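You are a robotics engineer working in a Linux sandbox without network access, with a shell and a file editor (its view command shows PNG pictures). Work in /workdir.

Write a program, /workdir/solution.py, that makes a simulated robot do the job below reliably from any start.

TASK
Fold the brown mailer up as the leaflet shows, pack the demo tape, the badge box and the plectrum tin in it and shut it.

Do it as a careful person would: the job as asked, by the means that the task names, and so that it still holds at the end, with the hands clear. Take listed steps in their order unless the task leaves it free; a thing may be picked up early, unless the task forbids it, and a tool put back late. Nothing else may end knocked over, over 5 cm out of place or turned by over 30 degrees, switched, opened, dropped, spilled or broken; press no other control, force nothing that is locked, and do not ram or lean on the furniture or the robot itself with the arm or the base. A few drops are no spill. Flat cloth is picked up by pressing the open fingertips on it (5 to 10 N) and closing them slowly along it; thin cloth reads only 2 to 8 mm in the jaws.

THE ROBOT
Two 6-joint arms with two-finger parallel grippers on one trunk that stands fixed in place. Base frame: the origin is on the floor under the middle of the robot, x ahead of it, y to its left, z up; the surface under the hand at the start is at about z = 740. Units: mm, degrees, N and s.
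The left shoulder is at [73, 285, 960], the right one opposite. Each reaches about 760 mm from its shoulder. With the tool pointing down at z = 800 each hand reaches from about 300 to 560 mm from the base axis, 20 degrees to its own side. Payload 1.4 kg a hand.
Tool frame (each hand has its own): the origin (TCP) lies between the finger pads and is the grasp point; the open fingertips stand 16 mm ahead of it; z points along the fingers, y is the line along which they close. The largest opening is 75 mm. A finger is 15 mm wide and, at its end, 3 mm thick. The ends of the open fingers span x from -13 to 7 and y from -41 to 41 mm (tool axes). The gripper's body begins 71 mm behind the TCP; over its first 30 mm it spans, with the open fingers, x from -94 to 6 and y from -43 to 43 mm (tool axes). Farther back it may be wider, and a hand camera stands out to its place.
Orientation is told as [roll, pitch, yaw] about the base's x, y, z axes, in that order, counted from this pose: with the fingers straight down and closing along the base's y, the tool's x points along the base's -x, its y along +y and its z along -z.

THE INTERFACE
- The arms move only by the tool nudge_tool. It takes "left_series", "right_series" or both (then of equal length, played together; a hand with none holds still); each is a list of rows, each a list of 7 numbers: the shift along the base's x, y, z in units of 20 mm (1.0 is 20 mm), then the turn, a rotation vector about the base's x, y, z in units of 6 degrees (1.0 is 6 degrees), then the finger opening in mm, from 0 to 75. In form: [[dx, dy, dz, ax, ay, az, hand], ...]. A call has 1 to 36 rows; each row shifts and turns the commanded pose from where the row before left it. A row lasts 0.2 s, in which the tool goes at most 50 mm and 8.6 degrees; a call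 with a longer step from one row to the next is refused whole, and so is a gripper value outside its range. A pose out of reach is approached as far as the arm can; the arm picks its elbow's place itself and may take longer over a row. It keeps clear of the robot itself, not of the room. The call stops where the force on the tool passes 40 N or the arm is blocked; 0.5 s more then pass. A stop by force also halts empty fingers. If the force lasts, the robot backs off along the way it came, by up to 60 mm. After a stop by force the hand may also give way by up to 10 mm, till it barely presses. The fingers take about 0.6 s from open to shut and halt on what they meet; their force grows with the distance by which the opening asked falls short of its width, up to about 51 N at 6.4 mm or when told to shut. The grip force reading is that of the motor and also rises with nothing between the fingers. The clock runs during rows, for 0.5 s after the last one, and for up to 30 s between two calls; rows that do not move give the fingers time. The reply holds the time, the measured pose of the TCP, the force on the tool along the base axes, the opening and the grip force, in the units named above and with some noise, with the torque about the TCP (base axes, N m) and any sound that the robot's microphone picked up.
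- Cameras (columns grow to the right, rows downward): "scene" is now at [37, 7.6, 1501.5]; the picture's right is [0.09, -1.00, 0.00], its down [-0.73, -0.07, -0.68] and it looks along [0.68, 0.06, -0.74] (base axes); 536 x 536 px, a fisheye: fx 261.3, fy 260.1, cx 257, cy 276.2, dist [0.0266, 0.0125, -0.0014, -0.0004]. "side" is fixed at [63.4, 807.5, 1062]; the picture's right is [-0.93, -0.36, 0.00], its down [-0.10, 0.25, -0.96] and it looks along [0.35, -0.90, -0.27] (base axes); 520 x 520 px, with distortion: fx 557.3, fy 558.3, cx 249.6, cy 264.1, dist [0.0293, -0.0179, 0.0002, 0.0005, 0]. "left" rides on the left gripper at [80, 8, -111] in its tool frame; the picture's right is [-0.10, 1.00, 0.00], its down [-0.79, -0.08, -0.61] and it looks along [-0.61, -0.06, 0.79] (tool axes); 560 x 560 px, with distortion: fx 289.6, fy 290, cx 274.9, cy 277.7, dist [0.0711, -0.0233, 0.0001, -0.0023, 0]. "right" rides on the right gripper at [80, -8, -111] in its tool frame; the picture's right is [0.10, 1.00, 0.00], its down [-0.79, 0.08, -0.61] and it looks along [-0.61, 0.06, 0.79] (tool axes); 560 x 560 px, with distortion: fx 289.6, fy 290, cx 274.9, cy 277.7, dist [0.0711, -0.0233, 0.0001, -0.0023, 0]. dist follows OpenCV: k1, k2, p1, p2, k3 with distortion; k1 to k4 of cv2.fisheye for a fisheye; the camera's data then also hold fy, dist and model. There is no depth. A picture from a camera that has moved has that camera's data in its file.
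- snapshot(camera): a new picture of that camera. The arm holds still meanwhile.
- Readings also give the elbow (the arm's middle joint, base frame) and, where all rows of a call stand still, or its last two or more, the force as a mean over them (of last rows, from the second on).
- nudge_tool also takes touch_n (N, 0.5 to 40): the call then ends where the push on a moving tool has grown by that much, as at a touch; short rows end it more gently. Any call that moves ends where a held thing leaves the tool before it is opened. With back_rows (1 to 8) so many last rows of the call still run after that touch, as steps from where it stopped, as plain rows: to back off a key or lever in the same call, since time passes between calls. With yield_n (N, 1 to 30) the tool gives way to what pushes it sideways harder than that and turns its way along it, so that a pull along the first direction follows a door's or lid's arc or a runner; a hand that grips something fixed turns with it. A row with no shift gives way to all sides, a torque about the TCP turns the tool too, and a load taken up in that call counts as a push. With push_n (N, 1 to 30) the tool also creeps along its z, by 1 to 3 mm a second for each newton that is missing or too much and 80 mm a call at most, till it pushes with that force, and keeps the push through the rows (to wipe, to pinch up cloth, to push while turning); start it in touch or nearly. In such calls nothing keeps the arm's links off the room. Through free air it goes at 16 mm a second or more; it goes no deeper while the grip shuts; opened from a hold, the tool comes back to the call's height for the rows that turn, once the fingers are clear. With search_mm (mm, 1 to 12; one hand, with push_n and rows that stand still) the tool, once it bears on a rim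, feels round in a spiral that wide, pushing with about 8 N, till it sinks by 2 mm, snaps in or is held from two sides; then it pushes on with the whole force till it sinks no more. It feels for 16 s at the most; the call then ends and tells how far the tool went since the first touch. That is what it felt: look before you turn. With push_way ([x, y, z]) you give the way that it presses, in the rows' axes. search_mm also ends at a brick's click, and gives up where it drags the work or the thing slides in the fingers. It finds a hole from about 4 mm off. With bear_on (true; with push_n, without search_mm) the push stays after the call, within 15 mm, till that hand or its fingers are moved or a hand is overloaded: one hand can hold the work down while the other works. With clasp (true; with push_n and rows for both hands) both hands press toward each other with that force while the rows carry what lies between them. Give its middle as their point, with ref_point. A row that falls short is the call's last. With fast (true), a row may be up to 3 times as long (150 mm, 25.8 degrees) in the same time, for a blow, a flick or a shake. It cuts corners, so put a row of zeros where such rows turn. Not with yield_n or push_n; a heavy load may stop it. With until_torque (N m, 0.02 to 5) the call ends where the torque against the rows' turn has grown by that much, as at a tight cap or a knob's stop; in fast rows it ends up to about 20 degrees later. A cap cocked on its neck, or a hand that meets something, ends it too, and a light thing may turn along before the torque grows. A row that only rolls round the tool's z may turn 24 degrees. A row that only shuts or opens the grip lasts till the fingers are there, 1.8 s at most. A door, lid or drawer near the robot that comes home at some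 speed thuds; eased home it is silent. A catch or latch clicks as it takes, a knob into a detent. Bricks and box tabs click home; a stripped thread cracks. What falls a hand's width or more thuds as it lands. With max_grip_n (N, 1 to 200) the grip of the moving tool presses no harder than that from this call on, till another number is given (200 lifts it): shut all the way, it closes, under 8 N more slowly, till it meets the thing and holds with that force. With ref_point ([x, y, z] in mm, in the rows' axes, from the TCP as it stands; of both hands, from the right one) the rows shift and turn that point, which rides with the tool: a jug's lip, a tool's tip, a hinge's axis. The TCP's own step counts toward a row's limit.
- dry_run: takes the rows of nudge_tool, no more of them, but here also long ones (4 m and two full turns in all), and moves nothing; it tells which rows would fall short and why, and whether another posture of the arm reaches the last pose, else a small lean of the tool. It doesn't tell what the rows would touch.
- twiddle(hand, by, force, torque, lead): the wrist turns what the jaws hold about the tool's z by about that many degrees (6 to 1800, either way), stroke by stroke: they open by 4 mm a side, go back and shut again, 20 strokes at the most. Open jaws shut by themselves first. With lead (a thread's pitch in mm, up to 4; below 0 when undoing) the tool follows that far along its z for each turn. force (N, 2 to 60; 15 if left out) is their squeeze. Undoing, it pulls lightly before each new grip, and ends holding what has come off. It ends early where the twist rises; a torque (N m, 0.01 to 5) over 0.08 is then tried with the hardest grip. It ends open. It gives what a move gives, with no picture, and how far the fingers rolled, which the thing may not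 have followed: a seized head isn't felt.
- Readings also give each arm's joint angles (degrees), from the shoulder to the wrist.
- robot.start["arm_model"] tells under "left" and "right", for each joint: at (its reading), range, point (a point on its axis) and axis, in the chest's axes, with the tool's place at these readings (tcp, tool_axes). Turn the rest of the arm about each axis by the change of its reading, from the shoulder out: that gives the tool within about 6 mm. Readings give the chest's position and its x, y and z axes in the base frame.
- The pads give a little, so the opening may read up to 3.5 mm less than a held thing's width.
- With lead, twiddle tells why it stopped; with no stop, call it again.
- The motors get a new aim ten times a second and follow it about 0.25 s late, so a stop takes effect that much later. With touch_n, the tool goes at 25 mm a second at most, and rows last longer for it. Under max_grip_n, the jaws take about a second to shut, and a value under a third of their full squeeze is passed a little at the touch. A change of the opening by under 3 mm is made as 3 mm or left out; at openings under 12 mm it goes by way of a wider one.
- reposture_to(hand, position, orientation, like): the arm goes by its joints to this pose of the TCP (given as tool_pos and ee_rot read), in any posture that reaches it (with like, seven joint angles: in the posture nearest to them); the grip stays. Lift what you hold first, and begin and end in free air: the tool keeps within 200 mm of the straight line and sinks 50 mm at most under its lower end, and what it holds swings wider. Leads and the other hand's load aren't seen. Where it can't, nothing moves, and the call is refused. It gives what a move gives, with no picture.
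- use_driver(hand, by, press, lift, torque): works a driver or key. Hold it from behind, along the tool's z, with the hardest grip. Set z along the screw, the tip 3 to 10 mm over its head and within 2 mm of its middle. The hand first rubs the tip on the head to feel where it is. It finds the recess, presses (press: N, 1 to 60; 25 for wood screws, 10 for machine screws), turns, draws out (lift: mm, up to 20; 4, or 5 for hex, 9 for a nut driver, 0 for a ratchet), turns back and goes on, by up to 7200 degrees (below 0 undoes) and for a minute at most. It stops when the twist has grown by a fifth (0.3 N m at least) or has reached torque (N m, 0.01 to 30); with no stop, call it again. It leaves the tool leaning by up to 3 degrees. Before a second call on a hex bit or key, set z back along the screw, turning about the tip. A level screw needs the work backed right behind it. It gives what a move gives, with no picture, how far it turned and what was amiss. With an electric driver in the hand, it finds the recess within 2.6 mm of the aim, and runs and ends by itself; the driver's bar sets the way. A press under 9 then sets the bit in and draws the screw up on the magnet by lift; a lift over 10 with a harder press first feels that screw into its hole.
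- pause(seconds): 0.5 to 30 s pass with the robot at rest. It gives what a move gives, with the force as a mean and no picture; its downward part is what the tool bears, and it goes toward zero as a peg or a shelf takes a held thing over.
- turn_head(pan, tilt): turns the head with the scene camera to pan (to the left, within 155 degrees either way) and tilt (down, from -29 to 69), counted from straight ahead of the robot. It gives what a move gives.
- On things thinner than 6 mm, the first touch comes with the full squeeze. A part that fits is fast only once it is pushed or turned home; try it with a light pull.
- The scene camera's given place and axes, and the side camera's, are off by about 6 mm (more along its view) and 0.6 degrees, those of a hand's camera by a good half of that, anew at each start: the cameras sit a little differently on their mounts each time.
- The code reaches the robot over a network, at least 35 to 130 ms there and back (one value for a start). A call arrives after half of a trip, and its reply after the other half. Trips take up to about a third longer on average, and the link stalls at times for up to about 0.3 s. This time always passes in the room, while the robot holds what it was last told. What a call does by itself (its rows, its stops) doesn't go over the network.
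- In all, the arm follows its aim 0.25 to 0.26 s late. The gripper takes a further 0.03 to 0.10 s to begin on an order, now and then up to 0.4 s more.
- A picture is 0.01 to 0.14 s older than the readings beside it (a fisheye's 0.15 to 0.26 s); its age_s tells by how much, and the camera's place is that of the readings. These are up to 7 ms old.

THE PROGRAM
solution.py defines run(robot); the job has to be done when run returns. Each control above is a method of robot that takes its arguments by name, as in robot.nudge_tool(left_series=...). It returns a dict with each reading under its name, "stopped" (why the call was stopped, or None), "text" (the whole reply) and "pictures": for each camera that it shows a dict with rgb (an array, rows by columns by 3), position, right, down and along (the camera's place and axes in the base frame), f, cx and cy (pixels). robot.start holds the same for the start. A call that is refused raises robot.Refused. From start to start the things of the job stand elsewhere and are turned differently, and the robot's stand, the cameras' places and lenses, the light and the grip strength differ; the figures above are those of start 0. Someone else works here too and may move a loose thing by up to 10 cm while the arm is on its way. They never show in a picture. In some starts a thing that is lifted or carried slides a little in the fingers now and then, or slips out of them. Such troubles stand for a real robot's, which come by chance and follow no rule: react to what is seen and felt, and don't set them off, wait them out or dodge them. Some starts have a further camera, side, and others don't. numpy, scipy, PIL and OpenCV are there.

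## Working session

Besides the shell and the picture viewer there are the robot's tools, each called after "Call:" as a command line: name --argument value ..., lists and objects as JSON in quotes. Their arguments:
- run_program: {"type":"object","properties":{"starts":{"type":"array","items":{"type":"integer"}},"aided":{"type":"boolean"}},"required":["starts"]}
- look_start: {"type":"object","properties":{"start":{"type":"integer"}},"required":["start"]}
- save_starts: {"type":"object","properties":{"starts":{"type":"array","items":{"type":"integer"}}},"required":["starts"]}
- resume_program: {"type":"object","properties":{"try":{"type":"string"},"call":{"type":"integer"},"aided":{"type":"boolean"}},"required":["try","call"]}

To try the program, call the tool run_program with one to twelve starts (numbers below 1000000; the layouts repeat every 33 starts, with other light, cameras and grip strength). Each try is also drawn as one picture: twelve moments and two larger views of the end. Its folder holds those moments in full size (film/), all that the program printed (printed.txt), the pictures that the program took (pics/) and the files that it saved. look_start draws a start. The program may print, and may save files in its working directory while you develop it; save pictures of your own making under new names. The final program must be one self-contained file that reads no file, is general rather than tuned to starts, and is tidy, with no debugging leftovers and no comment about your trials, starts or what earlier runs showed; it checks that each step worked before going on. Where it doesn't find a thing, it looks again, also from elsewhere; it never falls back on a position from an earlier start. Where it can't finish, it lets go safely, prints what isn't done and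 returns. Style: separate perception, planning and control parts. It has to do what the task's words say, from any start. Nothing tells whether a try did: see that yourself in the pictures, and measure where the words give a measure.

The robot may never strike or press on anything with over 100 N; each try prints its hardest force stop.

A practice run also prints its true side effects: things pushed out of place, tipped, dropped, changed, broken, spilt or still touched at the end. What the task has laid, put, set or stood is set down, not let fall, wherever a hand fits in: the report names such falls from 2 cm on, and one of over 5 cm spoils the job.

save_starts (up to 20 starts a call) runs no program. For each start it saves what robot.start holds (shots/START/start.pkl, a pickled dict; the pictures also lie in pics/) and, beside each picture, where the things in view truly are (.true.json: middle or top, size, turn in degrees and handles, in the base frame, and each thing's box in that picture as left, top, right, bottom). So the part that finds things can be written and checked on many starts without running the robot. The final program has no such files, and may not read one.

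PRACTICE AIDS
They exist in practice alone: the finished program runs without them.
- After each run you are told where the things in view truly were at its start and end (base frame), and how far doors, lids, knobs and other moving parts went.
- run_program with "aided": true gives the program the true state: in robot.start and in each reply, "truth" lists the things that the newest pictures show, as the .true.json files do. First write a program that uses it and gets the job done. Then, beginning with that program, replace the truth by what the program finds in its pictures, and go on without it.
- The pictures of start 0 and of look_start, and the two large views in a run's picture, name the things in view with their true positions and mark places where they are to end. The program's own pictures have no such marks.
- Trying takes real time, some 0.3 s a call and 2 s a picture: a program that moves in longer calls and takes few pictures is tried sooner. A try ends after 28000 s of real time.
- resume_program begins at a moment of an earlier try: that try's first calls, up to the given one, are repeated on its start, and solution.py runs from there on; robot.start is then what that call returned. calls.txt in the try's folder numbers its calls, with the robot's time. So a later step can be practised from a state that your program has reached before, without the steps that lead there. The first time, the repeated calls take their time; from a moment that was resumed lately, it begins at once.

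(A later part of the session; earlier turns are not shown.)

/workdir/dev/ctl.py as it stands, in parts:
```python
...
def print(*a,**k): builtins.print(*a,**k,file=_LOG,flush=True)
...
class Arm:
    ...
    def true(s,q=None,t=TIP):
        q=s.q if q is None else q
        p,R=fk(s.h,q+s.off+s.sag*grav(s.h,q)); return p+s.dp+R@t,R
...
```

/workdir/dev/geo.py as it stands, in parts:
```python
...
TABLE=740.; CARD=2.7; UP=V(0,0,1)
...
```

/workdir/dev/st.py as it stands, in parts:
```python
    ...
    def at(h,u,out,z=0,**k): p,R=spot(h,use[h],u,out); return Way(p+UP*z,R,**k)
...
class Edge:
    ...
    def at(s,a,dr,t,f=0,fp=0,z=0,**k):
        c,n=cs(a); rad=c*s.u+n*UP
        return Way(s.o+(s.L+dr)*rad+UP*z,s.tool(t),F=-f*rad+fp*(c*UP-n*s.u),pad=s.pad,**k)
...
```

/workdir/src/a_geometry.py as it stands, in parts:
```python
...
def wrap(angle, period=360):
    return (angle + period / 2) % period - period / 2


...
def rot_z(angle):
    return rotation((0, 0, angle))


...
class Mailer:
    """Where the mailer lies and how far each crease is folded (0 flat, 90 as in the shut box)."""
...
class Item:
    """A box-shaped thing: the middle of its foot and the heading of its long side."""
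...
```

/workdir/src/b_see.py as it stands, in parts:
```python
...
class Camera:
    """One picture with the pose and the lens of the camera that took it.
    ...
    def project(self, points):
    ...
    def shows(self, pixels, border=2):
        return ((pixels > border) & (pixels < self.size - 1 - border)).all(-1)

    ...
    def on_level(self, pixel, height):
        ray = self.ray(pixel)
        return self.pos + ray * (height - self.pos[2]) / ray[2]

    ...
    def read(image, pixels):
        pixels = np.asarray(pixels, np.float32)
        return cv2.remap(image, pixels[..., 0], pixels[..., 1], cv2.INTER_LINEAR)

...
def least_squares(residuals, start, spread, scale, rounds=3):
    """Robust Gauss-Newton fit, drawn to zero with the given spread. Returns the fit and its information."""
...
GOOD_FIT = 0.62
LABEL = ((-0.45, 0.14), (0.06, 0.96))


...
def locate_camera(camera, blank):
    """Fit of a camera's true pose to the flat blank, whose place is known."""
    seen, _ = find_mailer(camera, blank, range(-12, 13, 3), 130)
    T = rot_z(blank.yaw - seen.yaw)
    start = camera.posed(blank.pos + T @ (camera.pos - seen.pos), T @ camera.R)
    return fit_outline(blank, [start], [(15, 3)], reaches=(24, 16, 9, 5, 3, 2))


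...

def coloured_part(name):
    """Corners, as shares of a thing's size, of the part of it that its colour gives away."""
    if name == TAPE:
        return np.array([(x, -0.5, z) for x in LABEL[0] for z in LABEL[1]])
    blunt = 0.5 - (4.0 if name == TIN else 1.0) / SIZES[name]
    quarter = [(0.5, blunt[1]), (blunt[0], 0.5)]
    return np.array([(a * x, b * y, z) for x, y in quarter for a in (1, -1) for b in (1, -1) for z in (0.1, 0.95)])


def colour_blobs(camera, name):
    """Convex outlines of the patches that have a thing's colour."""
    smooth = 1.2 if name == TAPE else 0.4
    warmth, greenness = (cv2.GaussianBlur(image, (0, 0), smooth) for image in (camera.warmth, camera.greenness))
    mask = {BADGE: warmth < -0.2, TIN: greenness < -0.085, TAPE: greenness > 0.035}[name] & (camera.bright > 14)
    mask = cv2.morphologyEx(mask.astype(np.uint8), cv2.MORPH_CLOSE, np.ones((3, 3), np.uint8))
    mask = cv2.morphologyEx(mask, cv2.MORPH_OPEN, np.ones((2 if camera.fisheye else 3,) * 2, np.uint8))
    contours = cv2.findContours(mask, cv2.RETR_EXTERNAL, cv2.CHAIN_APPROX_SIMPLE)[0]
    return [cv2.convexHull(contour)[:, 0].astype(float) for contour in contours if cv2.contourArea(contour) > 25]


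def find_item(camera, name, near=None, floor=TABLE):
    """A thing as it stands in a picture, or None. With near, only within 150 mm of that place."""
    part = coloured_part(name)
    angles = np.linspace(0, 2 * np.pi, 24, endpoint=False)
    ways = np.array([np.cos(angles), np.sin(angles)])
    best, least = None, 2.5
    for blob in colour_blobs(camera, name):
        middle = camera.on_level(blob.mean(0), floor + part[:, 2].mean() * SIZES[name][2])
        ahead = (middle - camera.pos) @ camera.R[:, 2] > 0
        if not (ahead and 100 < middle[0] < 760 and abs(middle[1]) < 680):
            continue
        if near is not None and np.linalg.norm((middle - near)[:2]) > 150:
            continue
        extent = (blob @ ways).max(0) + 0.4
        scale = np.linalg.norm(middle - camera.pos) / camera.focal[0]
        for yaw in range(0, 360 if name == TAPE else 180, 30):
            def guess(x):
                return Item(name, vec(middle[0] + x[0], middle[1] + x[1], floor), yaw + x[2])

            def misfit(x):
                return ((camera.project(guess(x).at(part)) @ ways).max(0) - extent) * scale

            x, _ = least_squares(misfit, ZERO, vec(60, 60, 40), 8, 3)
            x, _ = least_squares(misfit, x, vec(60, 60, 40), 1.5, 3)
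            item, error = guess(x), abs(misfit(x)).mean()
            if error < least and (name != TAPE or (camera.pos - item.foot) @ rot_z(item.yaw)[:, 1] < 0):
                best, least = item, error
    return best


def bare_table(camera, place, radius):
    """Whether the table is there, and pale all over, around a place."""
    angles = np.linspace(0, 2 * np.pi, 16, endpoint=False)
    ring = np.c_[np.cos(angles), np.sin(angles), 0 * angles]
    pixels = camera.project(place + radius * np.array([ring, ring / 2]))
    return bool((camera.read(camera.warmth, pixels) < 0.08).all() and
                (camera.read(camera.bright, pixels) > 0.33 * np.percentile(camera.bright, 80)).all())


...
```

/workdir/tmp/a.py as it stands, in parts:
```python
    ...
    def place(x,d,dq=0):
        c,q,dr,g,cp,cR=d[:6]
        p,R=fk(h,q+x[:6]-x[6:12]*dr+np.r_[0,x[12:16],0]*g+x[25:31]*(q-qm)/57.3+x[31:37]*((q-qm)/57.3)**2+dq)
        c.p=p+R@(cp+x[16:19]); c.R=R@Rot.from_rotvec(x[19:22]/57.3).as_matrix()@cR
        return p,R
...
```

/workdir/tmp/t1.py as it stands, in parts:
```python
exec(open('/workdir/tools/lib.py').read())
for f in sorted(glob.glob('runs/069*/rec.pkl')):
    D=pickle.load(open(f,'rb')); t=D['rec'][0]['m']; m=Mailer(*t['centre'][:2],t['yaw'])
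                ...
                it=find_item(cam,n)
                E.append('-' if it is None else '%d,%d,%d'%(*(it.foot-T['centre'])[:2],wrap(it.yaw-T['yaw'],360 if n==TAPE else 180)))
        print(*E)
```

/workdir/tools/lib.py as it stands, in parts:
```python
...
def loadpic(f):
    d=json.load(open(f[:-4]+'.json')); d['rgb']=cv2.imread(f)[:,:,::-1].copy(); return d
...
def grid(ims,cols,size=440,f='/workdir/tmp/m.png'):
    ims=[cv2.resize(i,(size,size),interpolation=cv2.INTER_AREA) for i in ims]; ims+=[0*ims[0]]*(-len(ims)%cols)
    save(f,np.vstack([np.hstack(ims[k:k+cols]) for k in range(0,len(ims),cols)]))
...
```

```bash
cd /workdir; cat > tmp/t2.py <<'E'
exec(open('/workdir/tools/lib.py').read())
ims=[]
for f in sorted(glob.glob('runs/069*/rec.pkl')):
    D=pickle.load(open(f,'rb')); t=D['rec'][0]['m']; m=Mailer(*t['centre'][:2],t['yaw'])
    c=Camera(D['first']['scene']); sc=locate_camera(c,m).cameras[0]
    for n in SIZES:
        T=D['T'][n]; it=Item(n,vec(*T['centre'][:2],TABLE),T['yaw']); u,v=sc.project(vec(*T['centre'])).astype(int); S=5
        cut=lambda a:cv2.resize(a[v-24:v+24,u-24:u+24],None,fx=S,fy=S,interpolation=cv2.INTER_NEAREST)
        im=np.clip(cut(np.asarray(D['first']['scene']['rgb'],np.float32))*(200/np.percentile(c.bright,95)),0,255).astype(np.uint8).copy()
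        to=lambda p:np.int32((p-(u-24,v-24)+.5)*S)
        cv2.polylines(im,[cv2.convexHull(to(sc.project(it.at(coloured_part(n)))))],True,(255,255,0))
        for b in colour_blobs(sc,n): cv2.polylines(im,[to(b)],True,(255,0,255))
        ims.append(im)
        g=cut(c.warmth*-1 if n==BADGE else c.greenness*(4 if n==TAPE else -2.5)); ims.append(np.repeat(np.clip(g*400+60,0,255)[...,None],3,2).astype(np.uint8))
grid(ims,6,200)
E
python3 tmp/t2.py
```

```text
(no output)
```

View /workdir/tmp/m.png

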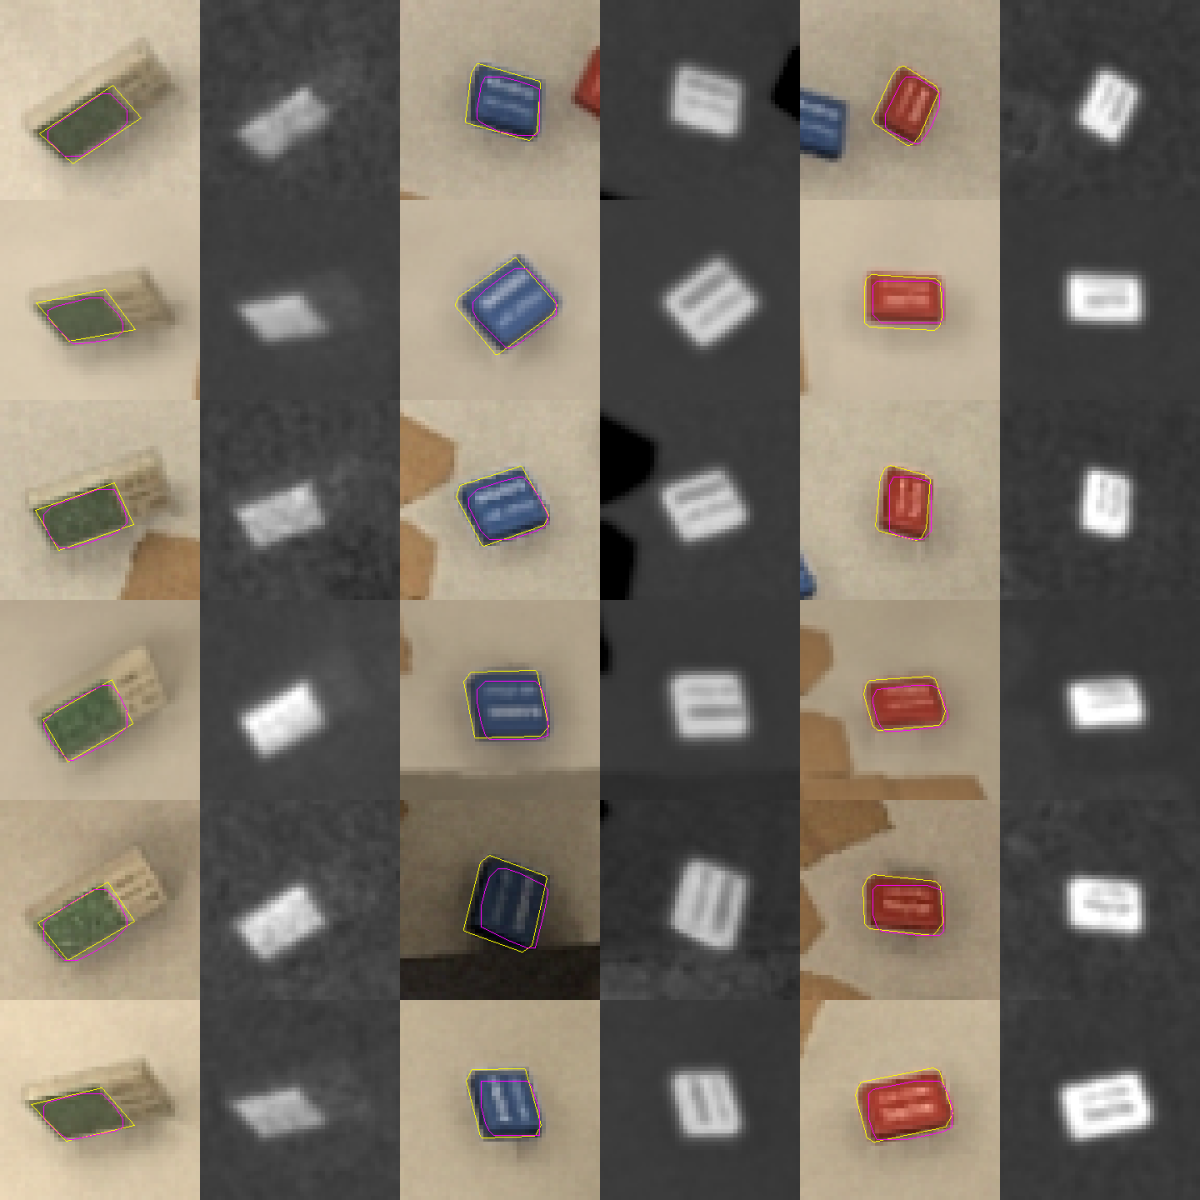

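```bash
cd /workdir; python3 - <<'E'
s=open('src/b_see.py').read()
a=s.index('def colour_blobs'); b=s.index('def bare_table')
s=s[:a]+'''def colour_blobs(camera, name):
    """Convex outlines of the patches that have a thing's colour, each drawn at half of its contrast."""
    strength = {BADGE: camera.warmth / -0.16, TIN: camera.greenness / -0.07,
                TAPE: cv2.GaussianBlur(camera.greenness, (0, 0), 0.9) / 0.028}[name] * (camera.bright > 12)
    mask = cv2.morphologyEx((strength > 1).astype(np.uint8), cv2.MORPH_OPEN, np.ones((3, 3), np.uint8))
    count, labels, boxes, _ = cv2.connectedComponentsWithStats(cv2.dilate(mask, np.ones((5, 5), np.uint8)))
    for index in range(1, count):
        left, top, width, height, area = boxes[index]
        if area > 90:
            window = np.s_[top:top + height, left:left + width]
            patch = strength[window] * (labels[window] == index)
            fine = cv2.resize(patch.astype(np.float32), None, fx=3, fy=3, interpolation=cv2.INTER_LINEAR)
            inside = (fine > np.median(patch[patch > 1]) / 2).astype(np.uint8)
            points = cv2.findNonZero(cv2.morphologyEx(inside, cv2.MORPH_OPEN, np.ones((7, 7), np.uint8)))
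            if points is not None:
                yield (cv2.convexHull(points)[:, 0] - 1) / 3 + (left, top)


def find_item(camera, name, near=None, floor=TABLE):
    """A thing as it stands in a picture, or None. With near, only within 150 mm of that place."""
    part = coloured_part(name)
    angles = np.linspace(0, 2 * np.pi, 36, endpoint=False)
    ways = np.array([np.cos(angles), np.sin(angles)])
    best, least = None, 2.5
    for blob in colour_blobs(camera, name):
        middle = camera.on_level(blob.mean(0), floor + part[:, 2].mean() * SIZES[name][2])
        ahead = (middle - camera.pos) @ camera.R[:, 2] > 0
        if not (ahead and camera.shows(blob).all() and 100 < middle[0] < 760 and abs(middle[1]) < 680):
            continue
        if near is not None and np.linalg.norm((middle - near)[:2]) > 150:
            continue
        extent = (blob @ ways).max(0)
        scale = np.linalg.norm(middle - camera.pos) / camera.focal[0]
        for yaw in range(0, 360 if name == TAPE else 180, 30):
            def guess(x):
                return Item(name, vec(middle[0] + x[0], middle[1] + x[1], floor), yaw + x[2])

            def misfit(x):
                return ((camera.project(guess(x).at(part)) @ ways).max(0) - extent) * scale + x[3]

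            x = np.zeros(4)
            for robustness in (8, 1.5):
                x, _ = least_squares(misfit, x, vec(60, 60, 40, 0.3), robustness)
            item, error = guess(x), abs(misfit(x)).mean() + abs(x[3]) / 3
            if error < least and (name != TAPE or (camera.pos - item.foot) @ rot_z(item.yaw)[:, 1] < 0):
                best, least = item, error
    return best


'''+s[b:]
open('src/b_see.py','w').write(s)
E
cat > tmp/t2.py <<'E'
exec(open('/workdir/tools/lib.py').read())
ims=[]
for f in sorted(glob.glob('runs/069*/rec.pkl')):
    D=pickle.load(open(f,'rb')); t=D['rec'][0]['m']; m=Mailer(*t['centre'][:2],t['yaw'])
    cams=[locate_camera(Camera(D['first']['scene']),m).cameras[0]]
    for e in D['rec']:
        F=locate_camera(Camera(e['pic']),m)
        if F.matched>90: cams.append(F.cameras[0])
    for n in SIZES:
        T=D['T'][n]; it=Item(n,vec(*T['centre'][:2],TABLE),T['yaw']); C=vec(*T['centre']); E=[]; shown=0
        for sc in sorted(cams,key=lambda c:np.linalg.norm(c.pos-C)):
            if not(sc.shows(sc.project(C),64) and (C-sc.pos)@sc.R[:,2]>50): continue
            g=find_item(sc,n); E.append('S'*sc.fisheye+('-' if g is None else '%d,%d,%d'%(*(g.foot-C)[:2],wrap(g.yaw-T['yaw'],360 if n==TAPE else 180))))
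            if shown>=2 or sc.fisheye: continue
            shown+=1; u,v=sc.project(C).astype(int); S=2; H=60
            cut=lambda a:cv2.resize(a[v-H:v+H,u-H:u+H],None,fx=S,fy=S,interpolation=cv2.INTER_NEAREST)
            im=np.clip(cut(sc.rgb)*(200/np.percentile(sc.bright,95)),0,255).astype(np.uint8).copy()
            to=lambda p:np.int32((p-(u-H,v-H)+.5)*S)
            cv2.polylines(im,[cv2.convexHull(to(sc.project(it.at(coloured_part(n)))))],True,(255,255,0))
            for b in colour_blobs(sc,n): cv2.polylines(im,[to(b)],True,(255,0,255))
            cv2.putText(im,E[-1],(4,16),0,.6,(0,0,0),2); ims.append(im)
        print(n,*E)
grid(ims,6,210)
E
python3 tmp/t2.py
```

```text
demo tape - - - - - S1,5,1
badge box 0,-1,0 - 0,-2,0 - 0,-3,4 - - 0,-2,0 - - 1,-2,1 - - - - - - - S0,-2,0
plectrum tin 0,0,-2 - - 0,-1,-9 - - - - - - - - S0,-3,0
demo tape - - - - - - - - - - - - - - - - - S-
badge box 1,0,0 1,-1,0 - 2,0,0 2,-1,0 - - 2,0,0 0,-1,0 2,-1,0 - 2,-1,0 - 2,-1,0 - - - - - - - - S2,-3,0
plectrum tin 2,0,0 1,0,1 1,1,-1 2,0,1 1,1,0 2,1,1 1,0,-1 1,0,0 - 1,0,1 3,0,1 3,0,1 4,0,3 - 2,0,1 3,-1,1 - - - - - 3,-2,1 - S4,-1,3
demo tape - - 2,2,1 - 2,4,0 2,4,0 - 1,2,0 - - - - - - - - - - - S2,4,1
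badge box 0,0,0 0,0,0 - 0,0,0 0,0,0 - - - - 0,0,0 0,0,0 - -1,0,0 - - 0,0,0 - - S0,-1,0
plectrum tin 0,-1,0 - - 0,-2,-3 0,-1,-4 -1,0,-2 - - 0,0,0 S0,-2,2
demo tape - - - - 0,2,-1 - - - - - 2,4,-3 - - - S2,4,-2
badge box - -1,0,0 - - - 0,0,1 -2,2,-2 - - - - - S-1,-2,0
plectrum tin -2,0,0 -1,0,0 -1,0,0 -2,0,0 -2,0,0 -1,0,0 -1,0,-1 - 0,0,0 0,0,0 -1,0,-1 -1,0,0 - 0,0,0 - - 0,0,0 -1,0,-1 0,-1,0 - - S0,-1,0
demo tape - - - - - - - - - - S0,5,2
badge box - - 3,3,0 1,0,1 - - - - S-
plectrum tin 0,0,0 - - - 0,0,0 - - - 0,0,0 0,0,1 - 0,0,0 0,0,0 - 0,0,2 0,0,2 0,0,1 - - - - S0,-2,0
demo tape - - - - - - - - - - - - - - - - - - - - - - S-
badge box - -2,2,1 - - - - - S0,-2,0
plectrum tin 2,1,1 0,0,0 0,0,1 - - - 0,-2,1 - S-1,-1,0
```

View /workdir/tmp/m.png

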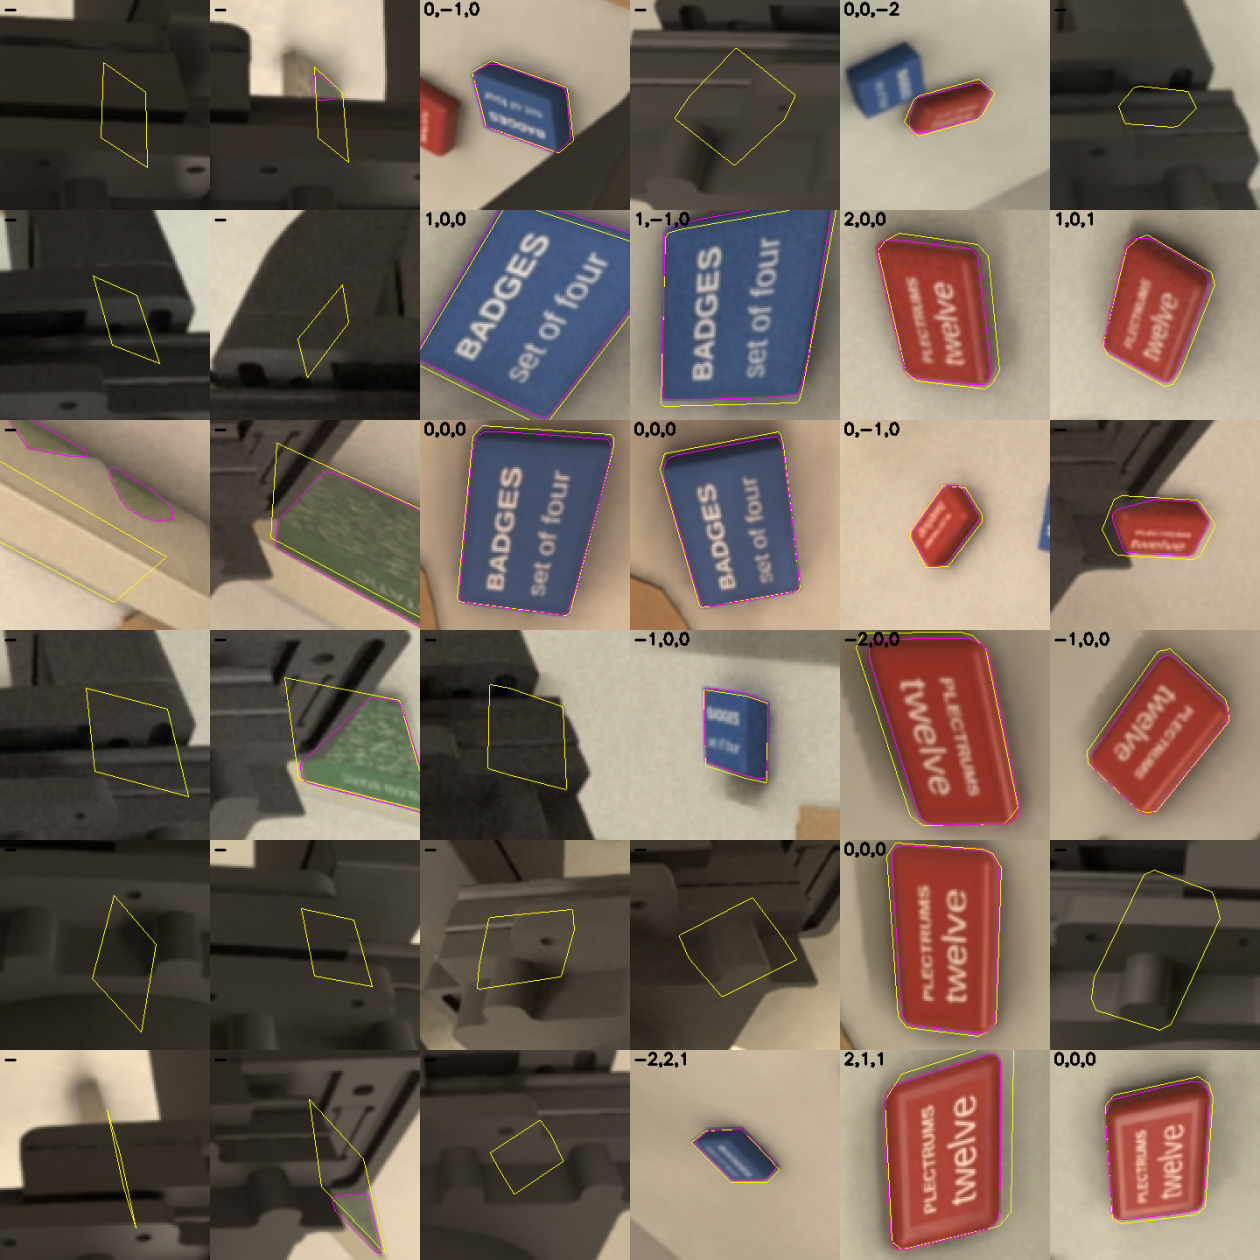

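```bash
cd /workdir; cat > tmp/t3.py <<'E'
exec(open('/workdir/tools/lib.py').read())
ims=[]; data=[]
for f in sorted(glob.glob('runs/069*/rec.pkl')):
    D=pickle.load(open(f,'rb')); t=D['rec'][0]['m']; m=Mailer(*t['centre'][:2],t['yaw'])
    cams=[locate_camera(Camera(D['first']['scene']),m).cameras[0]]
    for e in D['rec']:
        F=locate_camera(Camera(e['pic']),m)
        if F.matched>90: cams.append(F.cameras[0])
    n=TAPE; T=D['T'][n]; it=Item(n,vec(*T['centre'][:2],TABLE),T['yaw']); C=vec(*T['centre'])
    for sc in cams:
        if not(sc.shows(sc.project(C),30) and (C-sc.pos)@sc.R[:,2]>50): continue
        s=np.sign((sc.pos-C)@rot_z(it.yaw)[:,1]); 
        if sc.read(sc.bright,sc.project(C)[None,None])[0,0]<.45*np.percentile(sc.bright,80) and not sc.fisheye: continue
        x,z=np.meshgrid(np.arange(-70,70,.5),np.arange(100,-40,-.5)); P=it.foot+np.stack([x,0*x+8.5*s,z],-1)@rot_z(it.yaw).T
        im=np.clip(sc.read(sc.rgb,sc.project(P))*(200/np.percentile(sc.bright,95)),0,255).astype(np.uint8)
        cv2.rectangle(im,(30,60),(250,200),(255,255,0)); cv2.rectangle(im,(int((LABEL[0][0]*110+70)*2),int((100-LABEL[1][1]*70)*2)),(int((LABEL[0][1]*110+70)*2),int((100-LABEL[1][0]*70)*2)),(255,0,255))
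        cv2.putText(im,'%s %+d'%(f[14:16],s)+'S'*sc.fisheye,(4,16),0,.6,(0,0,0),2); ims.append(im)
print(len(ims)); grid(ims[:24],6,210)
E
python3 tmp/t3.py
```

```text
38
```

View /workdir/tmp/m.png

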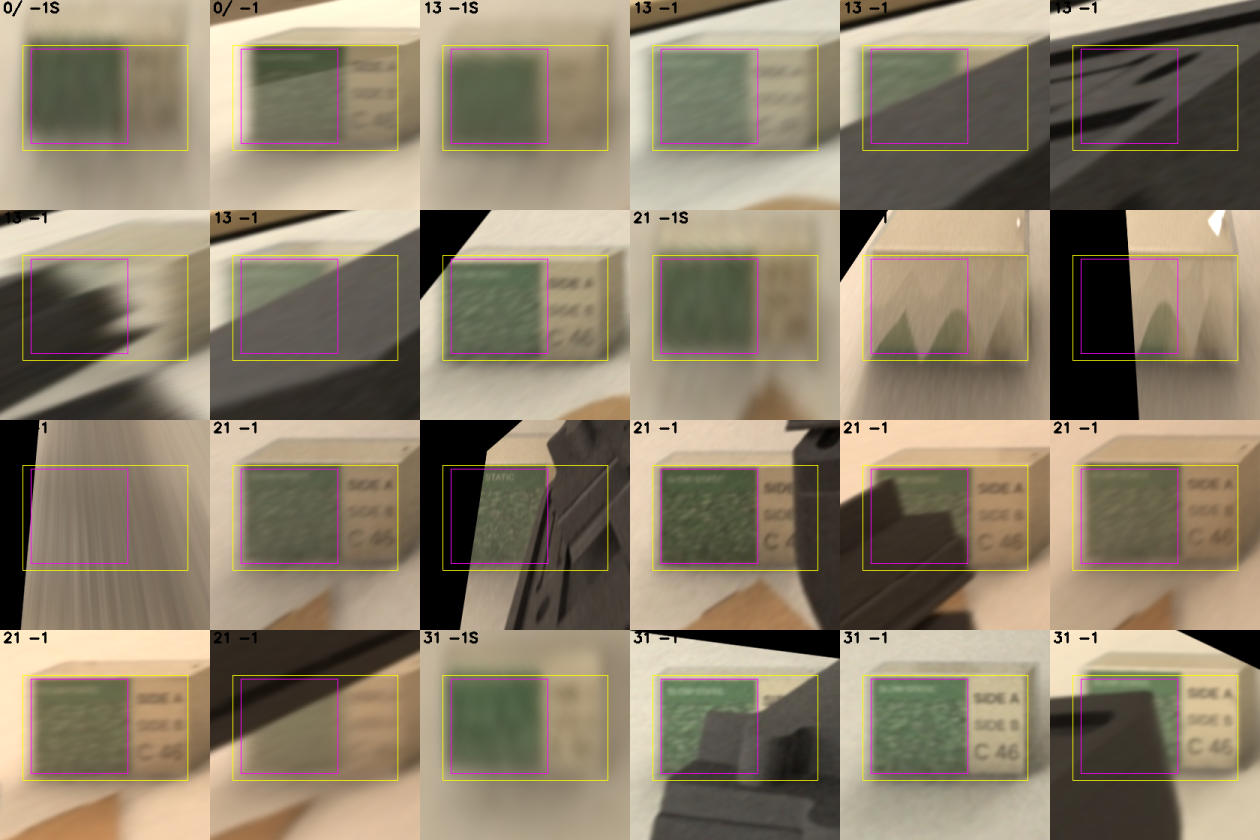

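```bash
cd /workdir; cat > tmp/t4.py <<'E'
exec(open('/workdir/tools/lib.py').read())
data=[]
A=np.linspace(0,2*np.pi,36,endpoint=False); W=np.array([np.cos(A),np.sin(A)])
for f in sorted(glob.glob('runs/069*/rec.pkl')):
    D=pickle.load(open(f,'rb')); t=D['rec'][0]['m']; m=Mailer(*t['centre'][:2],t['yaw'])
    cams=[locate_camera(Camera(D['first']['scene']),m).cameras[0]]
    for e in D['rec']:
        F=locate_camera(Camera(e['pic']),m)
        if F.matched>120: cams.append(F.cameras[0])
    T=D['T'][TAPE]; it=Item(TAPE,vec(*T['centre'][:2],TABLE),T['yaw']); C=vec(*T['centre'])
    for sc in cams:
        if not(sc.shows(sc.project(C),30) and (C-sc.pos)@sc.R[:,2]>50): continue
        for b in colour_blobs(sc,TAPE):
            s=np.linalg.norm(C-sc.pos)/sc.focal[0]; r=((sc.project(it.at(coloured_part(TAPE)))@W).max(0)-(b@W).max(0))*s
            if abs(r).mean()<12: print(f[14:16],sc.fisheye,round(s,2),r[::4].round(0))
            if abs(r).mean()<4.5: data.append((sc,it,(b@W).max(0),s))
def res(x):
    P=np.array([(a/110,(x[4]-8.5)/17,z/70) for a in (x[0]-49.5,x[1]+15.4) for z in (x[2]+4.2,x[3]+67.2)])
    return np.concatenate([((sc.project(it.at(P))@W).max(0)-e)*s+x[5]*s for sc,it,e,s in data])
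x,_=least_squares(res,np.zeros(6),np.full(6,5.),1.5,6); print(len(data),x,abs(res(x)).mean())
E
python3 tmp/t4.py
```

```text
0/ True 3.23 [11.  8.  5.  1. -0. -1. -4.  2.  3.]
0/ False 2.05 [ 8.  4.  2. -3. -6. -7.  4. 10.  6.]
13 True 3.7 [11.  8. -2. -1.  0.  5.  4.  3.  3.]
13 False 2.01 [ 1.  3.  3.  2.  5. 11. 10.  3. -1.]
13 False 1.91 [ 1.  5.  6.  4.  6. 10.  7. -0. -2.]
21 True 3.36 [ 8.  7.  3.  2. -1.  0. -2.  1.  3.]
21 False 1.06 [-2. -2. -2.  2.  3.  6.  5.  3. -0.]
21 False 1.46 [ 2.  1. -0.  1.  3.  6.  5.  2.  1.]
21 False 1.62 [31.  3.  5.  3. -2. -2. 11. 24. 24.]
21 False 1.93 [ 4.  3.  4.  1. -1. -2.  3.  4.  0.]
21 False 2.0 [ 3. 13. 33. 29.  6. -1.  3.  7.  3.]
31 True 3.56 [10.  7.  6.  3. -3. -2. -5.  3.  4.]
31 False 1.74 [ 5.  2.  4.  1.  1. -1. -0.  2.  4.]
31 False 1.73 [29.  3. -0. -6. -8. -5.  2.  7.  7.]
31 False 2.14 [ 6.  4.  4.  1. -1.  0.  2.  5.  4.]
4/ True 3.5 [10.  5.  2. -1. -2.  0. -4.  4.  4.]
4/ False 2.16 [ 8. 16. 13.  0.  1. -1.  4.  5.  1.]
9/ True 3.54 [10.  9.  3.  1.  2.  2. -1. -0.  1.]
9/ False 1.84 [10.  9.  4. -5. -1. 13. 19. 14.  4.]
9/ False 1.91 [ 6.  3. -0. -5.  4. 16. 18.  9.  4.]
9/ False 1.82 [ 1. -0. -2. -3.  3.  9.  9.  5.  2.]
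9/ False 1.8 [ 6.  0. -4. -2.  4.  5.  3.  4.  4.]
14 [-0.66 -3.6   1.77 -0.17  2.05 -0.25] 1.7670169612781232
```

```bash
cd /workdir; python3 - <<'E'
s=open('src/b_see.py').read()
a=s.index('def coloured_part'); b=s.index('def colour_blobs')
s=s[:a]+'''def coloured_part(name, pixel):
    """Corners, as shares of a thing's size, of the part of it that its colour gives away.

    The corners are blunted as pixels of that many mm blur them.
    """
    low, high, blunt = {TAPE: ((-0.455, -0.38, 0.07), (0.125, -0.38, 0.97), 2.6 * pixel * vec(1, 0, 1)),
                        BADGE: ((-0.49, -0.49, 0.1), (0.49, 0.49, 0.97), 0.8 * pixel * vec(1, 1, 0)),
                        TIN: ((-0.49, -0.49, 0.15), (0.49, 0.49, 0.92), (4 + 0.5 * pixel) * vec(1, 1, 0))}[name]
    signs = np.array([(x, y, z) for x in (1, -1) for y in (1, -1) for z in (1, -1)])
    corners = np.where(signs > 0, high, low)
    return np.vstack([corners - signs * cut for cut in np.diag(blunt / SIZES[name]) if cut.any()])


'''+s[b:]
s=s.replace("LABEL = ((-0.45, 0.14), (0.06, 0.96))\n","")
s=s.replace("    part = coloured_part(name)\n","")
s=s.replace("floor + part[:, 2].mean() * SIZES[name][2])","floor + SIZES[name][2] / 2)")
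s=s.replace("        for yaw in range(0, 360 if name == TAPE else 180, 30):","        part = coloured_part(name, scale)\n        for yaw in range(0, 360 if name == TAPE else 180, 30):")
s=s.replace("abs(misfit(x)).mean() + abs(x[3]) / 3","(abs(misfit(x)).mean() + abs(x[3]) / 3) / (2 + scale)")
s=s.replace("best, least = None, 2.5","best, least = None, 0.7")
open('src/b_see.py','w').write(s)
t=open('tmp/t2.py').read().replace('coloured_part(n)','coloured_part(n,1)').replace("E.append('S'*sc.fisheye+('-' if g is None","E.append('S'*sc.fisheye+('' if g is None")
open('tmp/t2.py','w').write(t)
E
python3 tmp/t2.py; cat > tmp/t5.py <<'E'
exec(open('/workdir/tools/lib.py').read())
for k in range(33):
    c=Camera(loadpic(f'shots/{k}/pics/000_scene.png')); T={t['name']:t for t in (lambda j:j if isinstance(j,list) else j['things'])(json.load(open(f'shots/{k}/pics/000_scene.true.json')))}
    out=[]
    for n in SIZES:
        g=find_item(c,n); t=T.get(n)
        out.append(('none' if g is None else 'FALSE') if t is None else '-' if g is None else '%d,%d,%d'%(*(g.foot-t['centre'])[:2],wrap(g.yaw-t['yaw'],360 if n==TAPE else 180)))
    print(k,*out,end=' | ')
E
python3 tmp/t5.py
```

```text
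demo tape      S1,3,1
badge box 0,-1,0  0,-1,0  0,-2,2   0,-1,0   0,-1,1        S0,-2,1
plectrum tin 0,0,0   -1,-1,-6         S0,-2,0
demo tape    -2,2,0              S-2,1,2
badge box 1,0,0 1,-1,0  2,0,0 2,-1,0   2,0,0 0,-2,0 2,-2,0  2,-1,0  2,-1,0         S2,-3,0
plectrum tin 2,0,2 1,0,1 1,0,0 2,0,1 1,1,0 2,0,0 1,0,0 1,0,0  1,0,1 2,0,2 2,0,1 4,0,2  2,0,0 3,0,1      3,-2,0  S4,-1,2
demo tape   0,1,0  0,1,0 0,1,0  0,0,0            S1,2,2
badge box 0,0,0 0,0,0  0,0,0 0,0,0     0,0,0 0,0,0  -1,0,0   0,0,0   S0,-1,-1
plectrum tin 0,-1,0  -4,5,-7 0,-2,-1 0,0,-1 -2,1,1   0,0,1 S0,-2,2
demo tape     0,0,0      1,0,0    S1,2,-1
badge box  -1,1,0    0,1,0 -2,3,-1      S-1,-2,0
plectrum tin -2,0,0 -1,0,0 -1,0,0 -2,0,0 -2,0,0 -1,0,0 -1,0,0  -1,0,0 -1,0,0 -1,0,-1 -1,0,0  -1,0,-1   -1,0,0 -1,0,-1 0,0,0   S-1,-1,-1
demo tape           S0,3,3
badge box   3,3,0 1,0,0     S-1,-2,1
plectrum tin 0,0,0    0,0,0    0,0,0 0,0,0  0,0,0 0,0,0  0,0,0 0,0,1 0,0,1     S0,-2,0
demo tape                       S1,2,1
badge box  -2,2,0   -2,-4,-83   S-1,-2,0
plectrum tin 2,1,0 0,0,0 0,0,0    0,-1,1  S-1,-1,-1
0 - 12,4,0 - | 1 0,5,-3 -3,-2,0 -1,0,-1 | 2 0,6,0 0,-7,1 - | 3 - 1,4,1 0,2,-2 | 4 -1,-6,2 5,-4,1 3,-4,0 | 5 -14,-11,2 -3,-5,0 - | 6 - 12,3,0 15,4,2 | 7 -4,7,-3 - 0,4,0 | 8 0,8,5 1,11,1 1,13,0 | 9 14,1,2 27,-11,0 19,-8,0 | 10 -4,4,1 -5,6,0 -4,7,-1 | 11 5,-10,0 8,-17,1 9,-19,1 | 12 2,7,1 0,10,0 - | 13 7,14,1 - - | 14 12,0,4 9,-6,-3 4,-5,-2 | 15 10,5,2 18,3,3 16,4,-1 | 16 -15,0,0 -13,5,2 -14,4,1 | 17 0,-11,0 3,-8,0 - | 18 -1,5,1 -6,1,-1 - | 19 - 1,2,0 - | 20 - -9,11,0 -11,14,0 | 21 9,13,0 9,12,0 - | 22 10,7,1 5,8,1 5,9,0 | 23 1,14,3 7,10,-1 5,8,0 | 24 - 11,0,-2 13,0,0 | 25 0,0,5 10,-3,0 8,-6,0 | 26 - 10,0,0 - | 27 -6,9,2 0,6,-2 0,8,-1 | 28 -6,0,3 -4,0,2 -6,4,0 | 29 5,-3,5 2,-1,0 2,0,0 | 30 7,3,0 5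,-1,1 5,-1,0 | 31 3,-5,0 11,-13,1 11,-10,0 | 32 -6,10,1 - -9,11,0 | 
```

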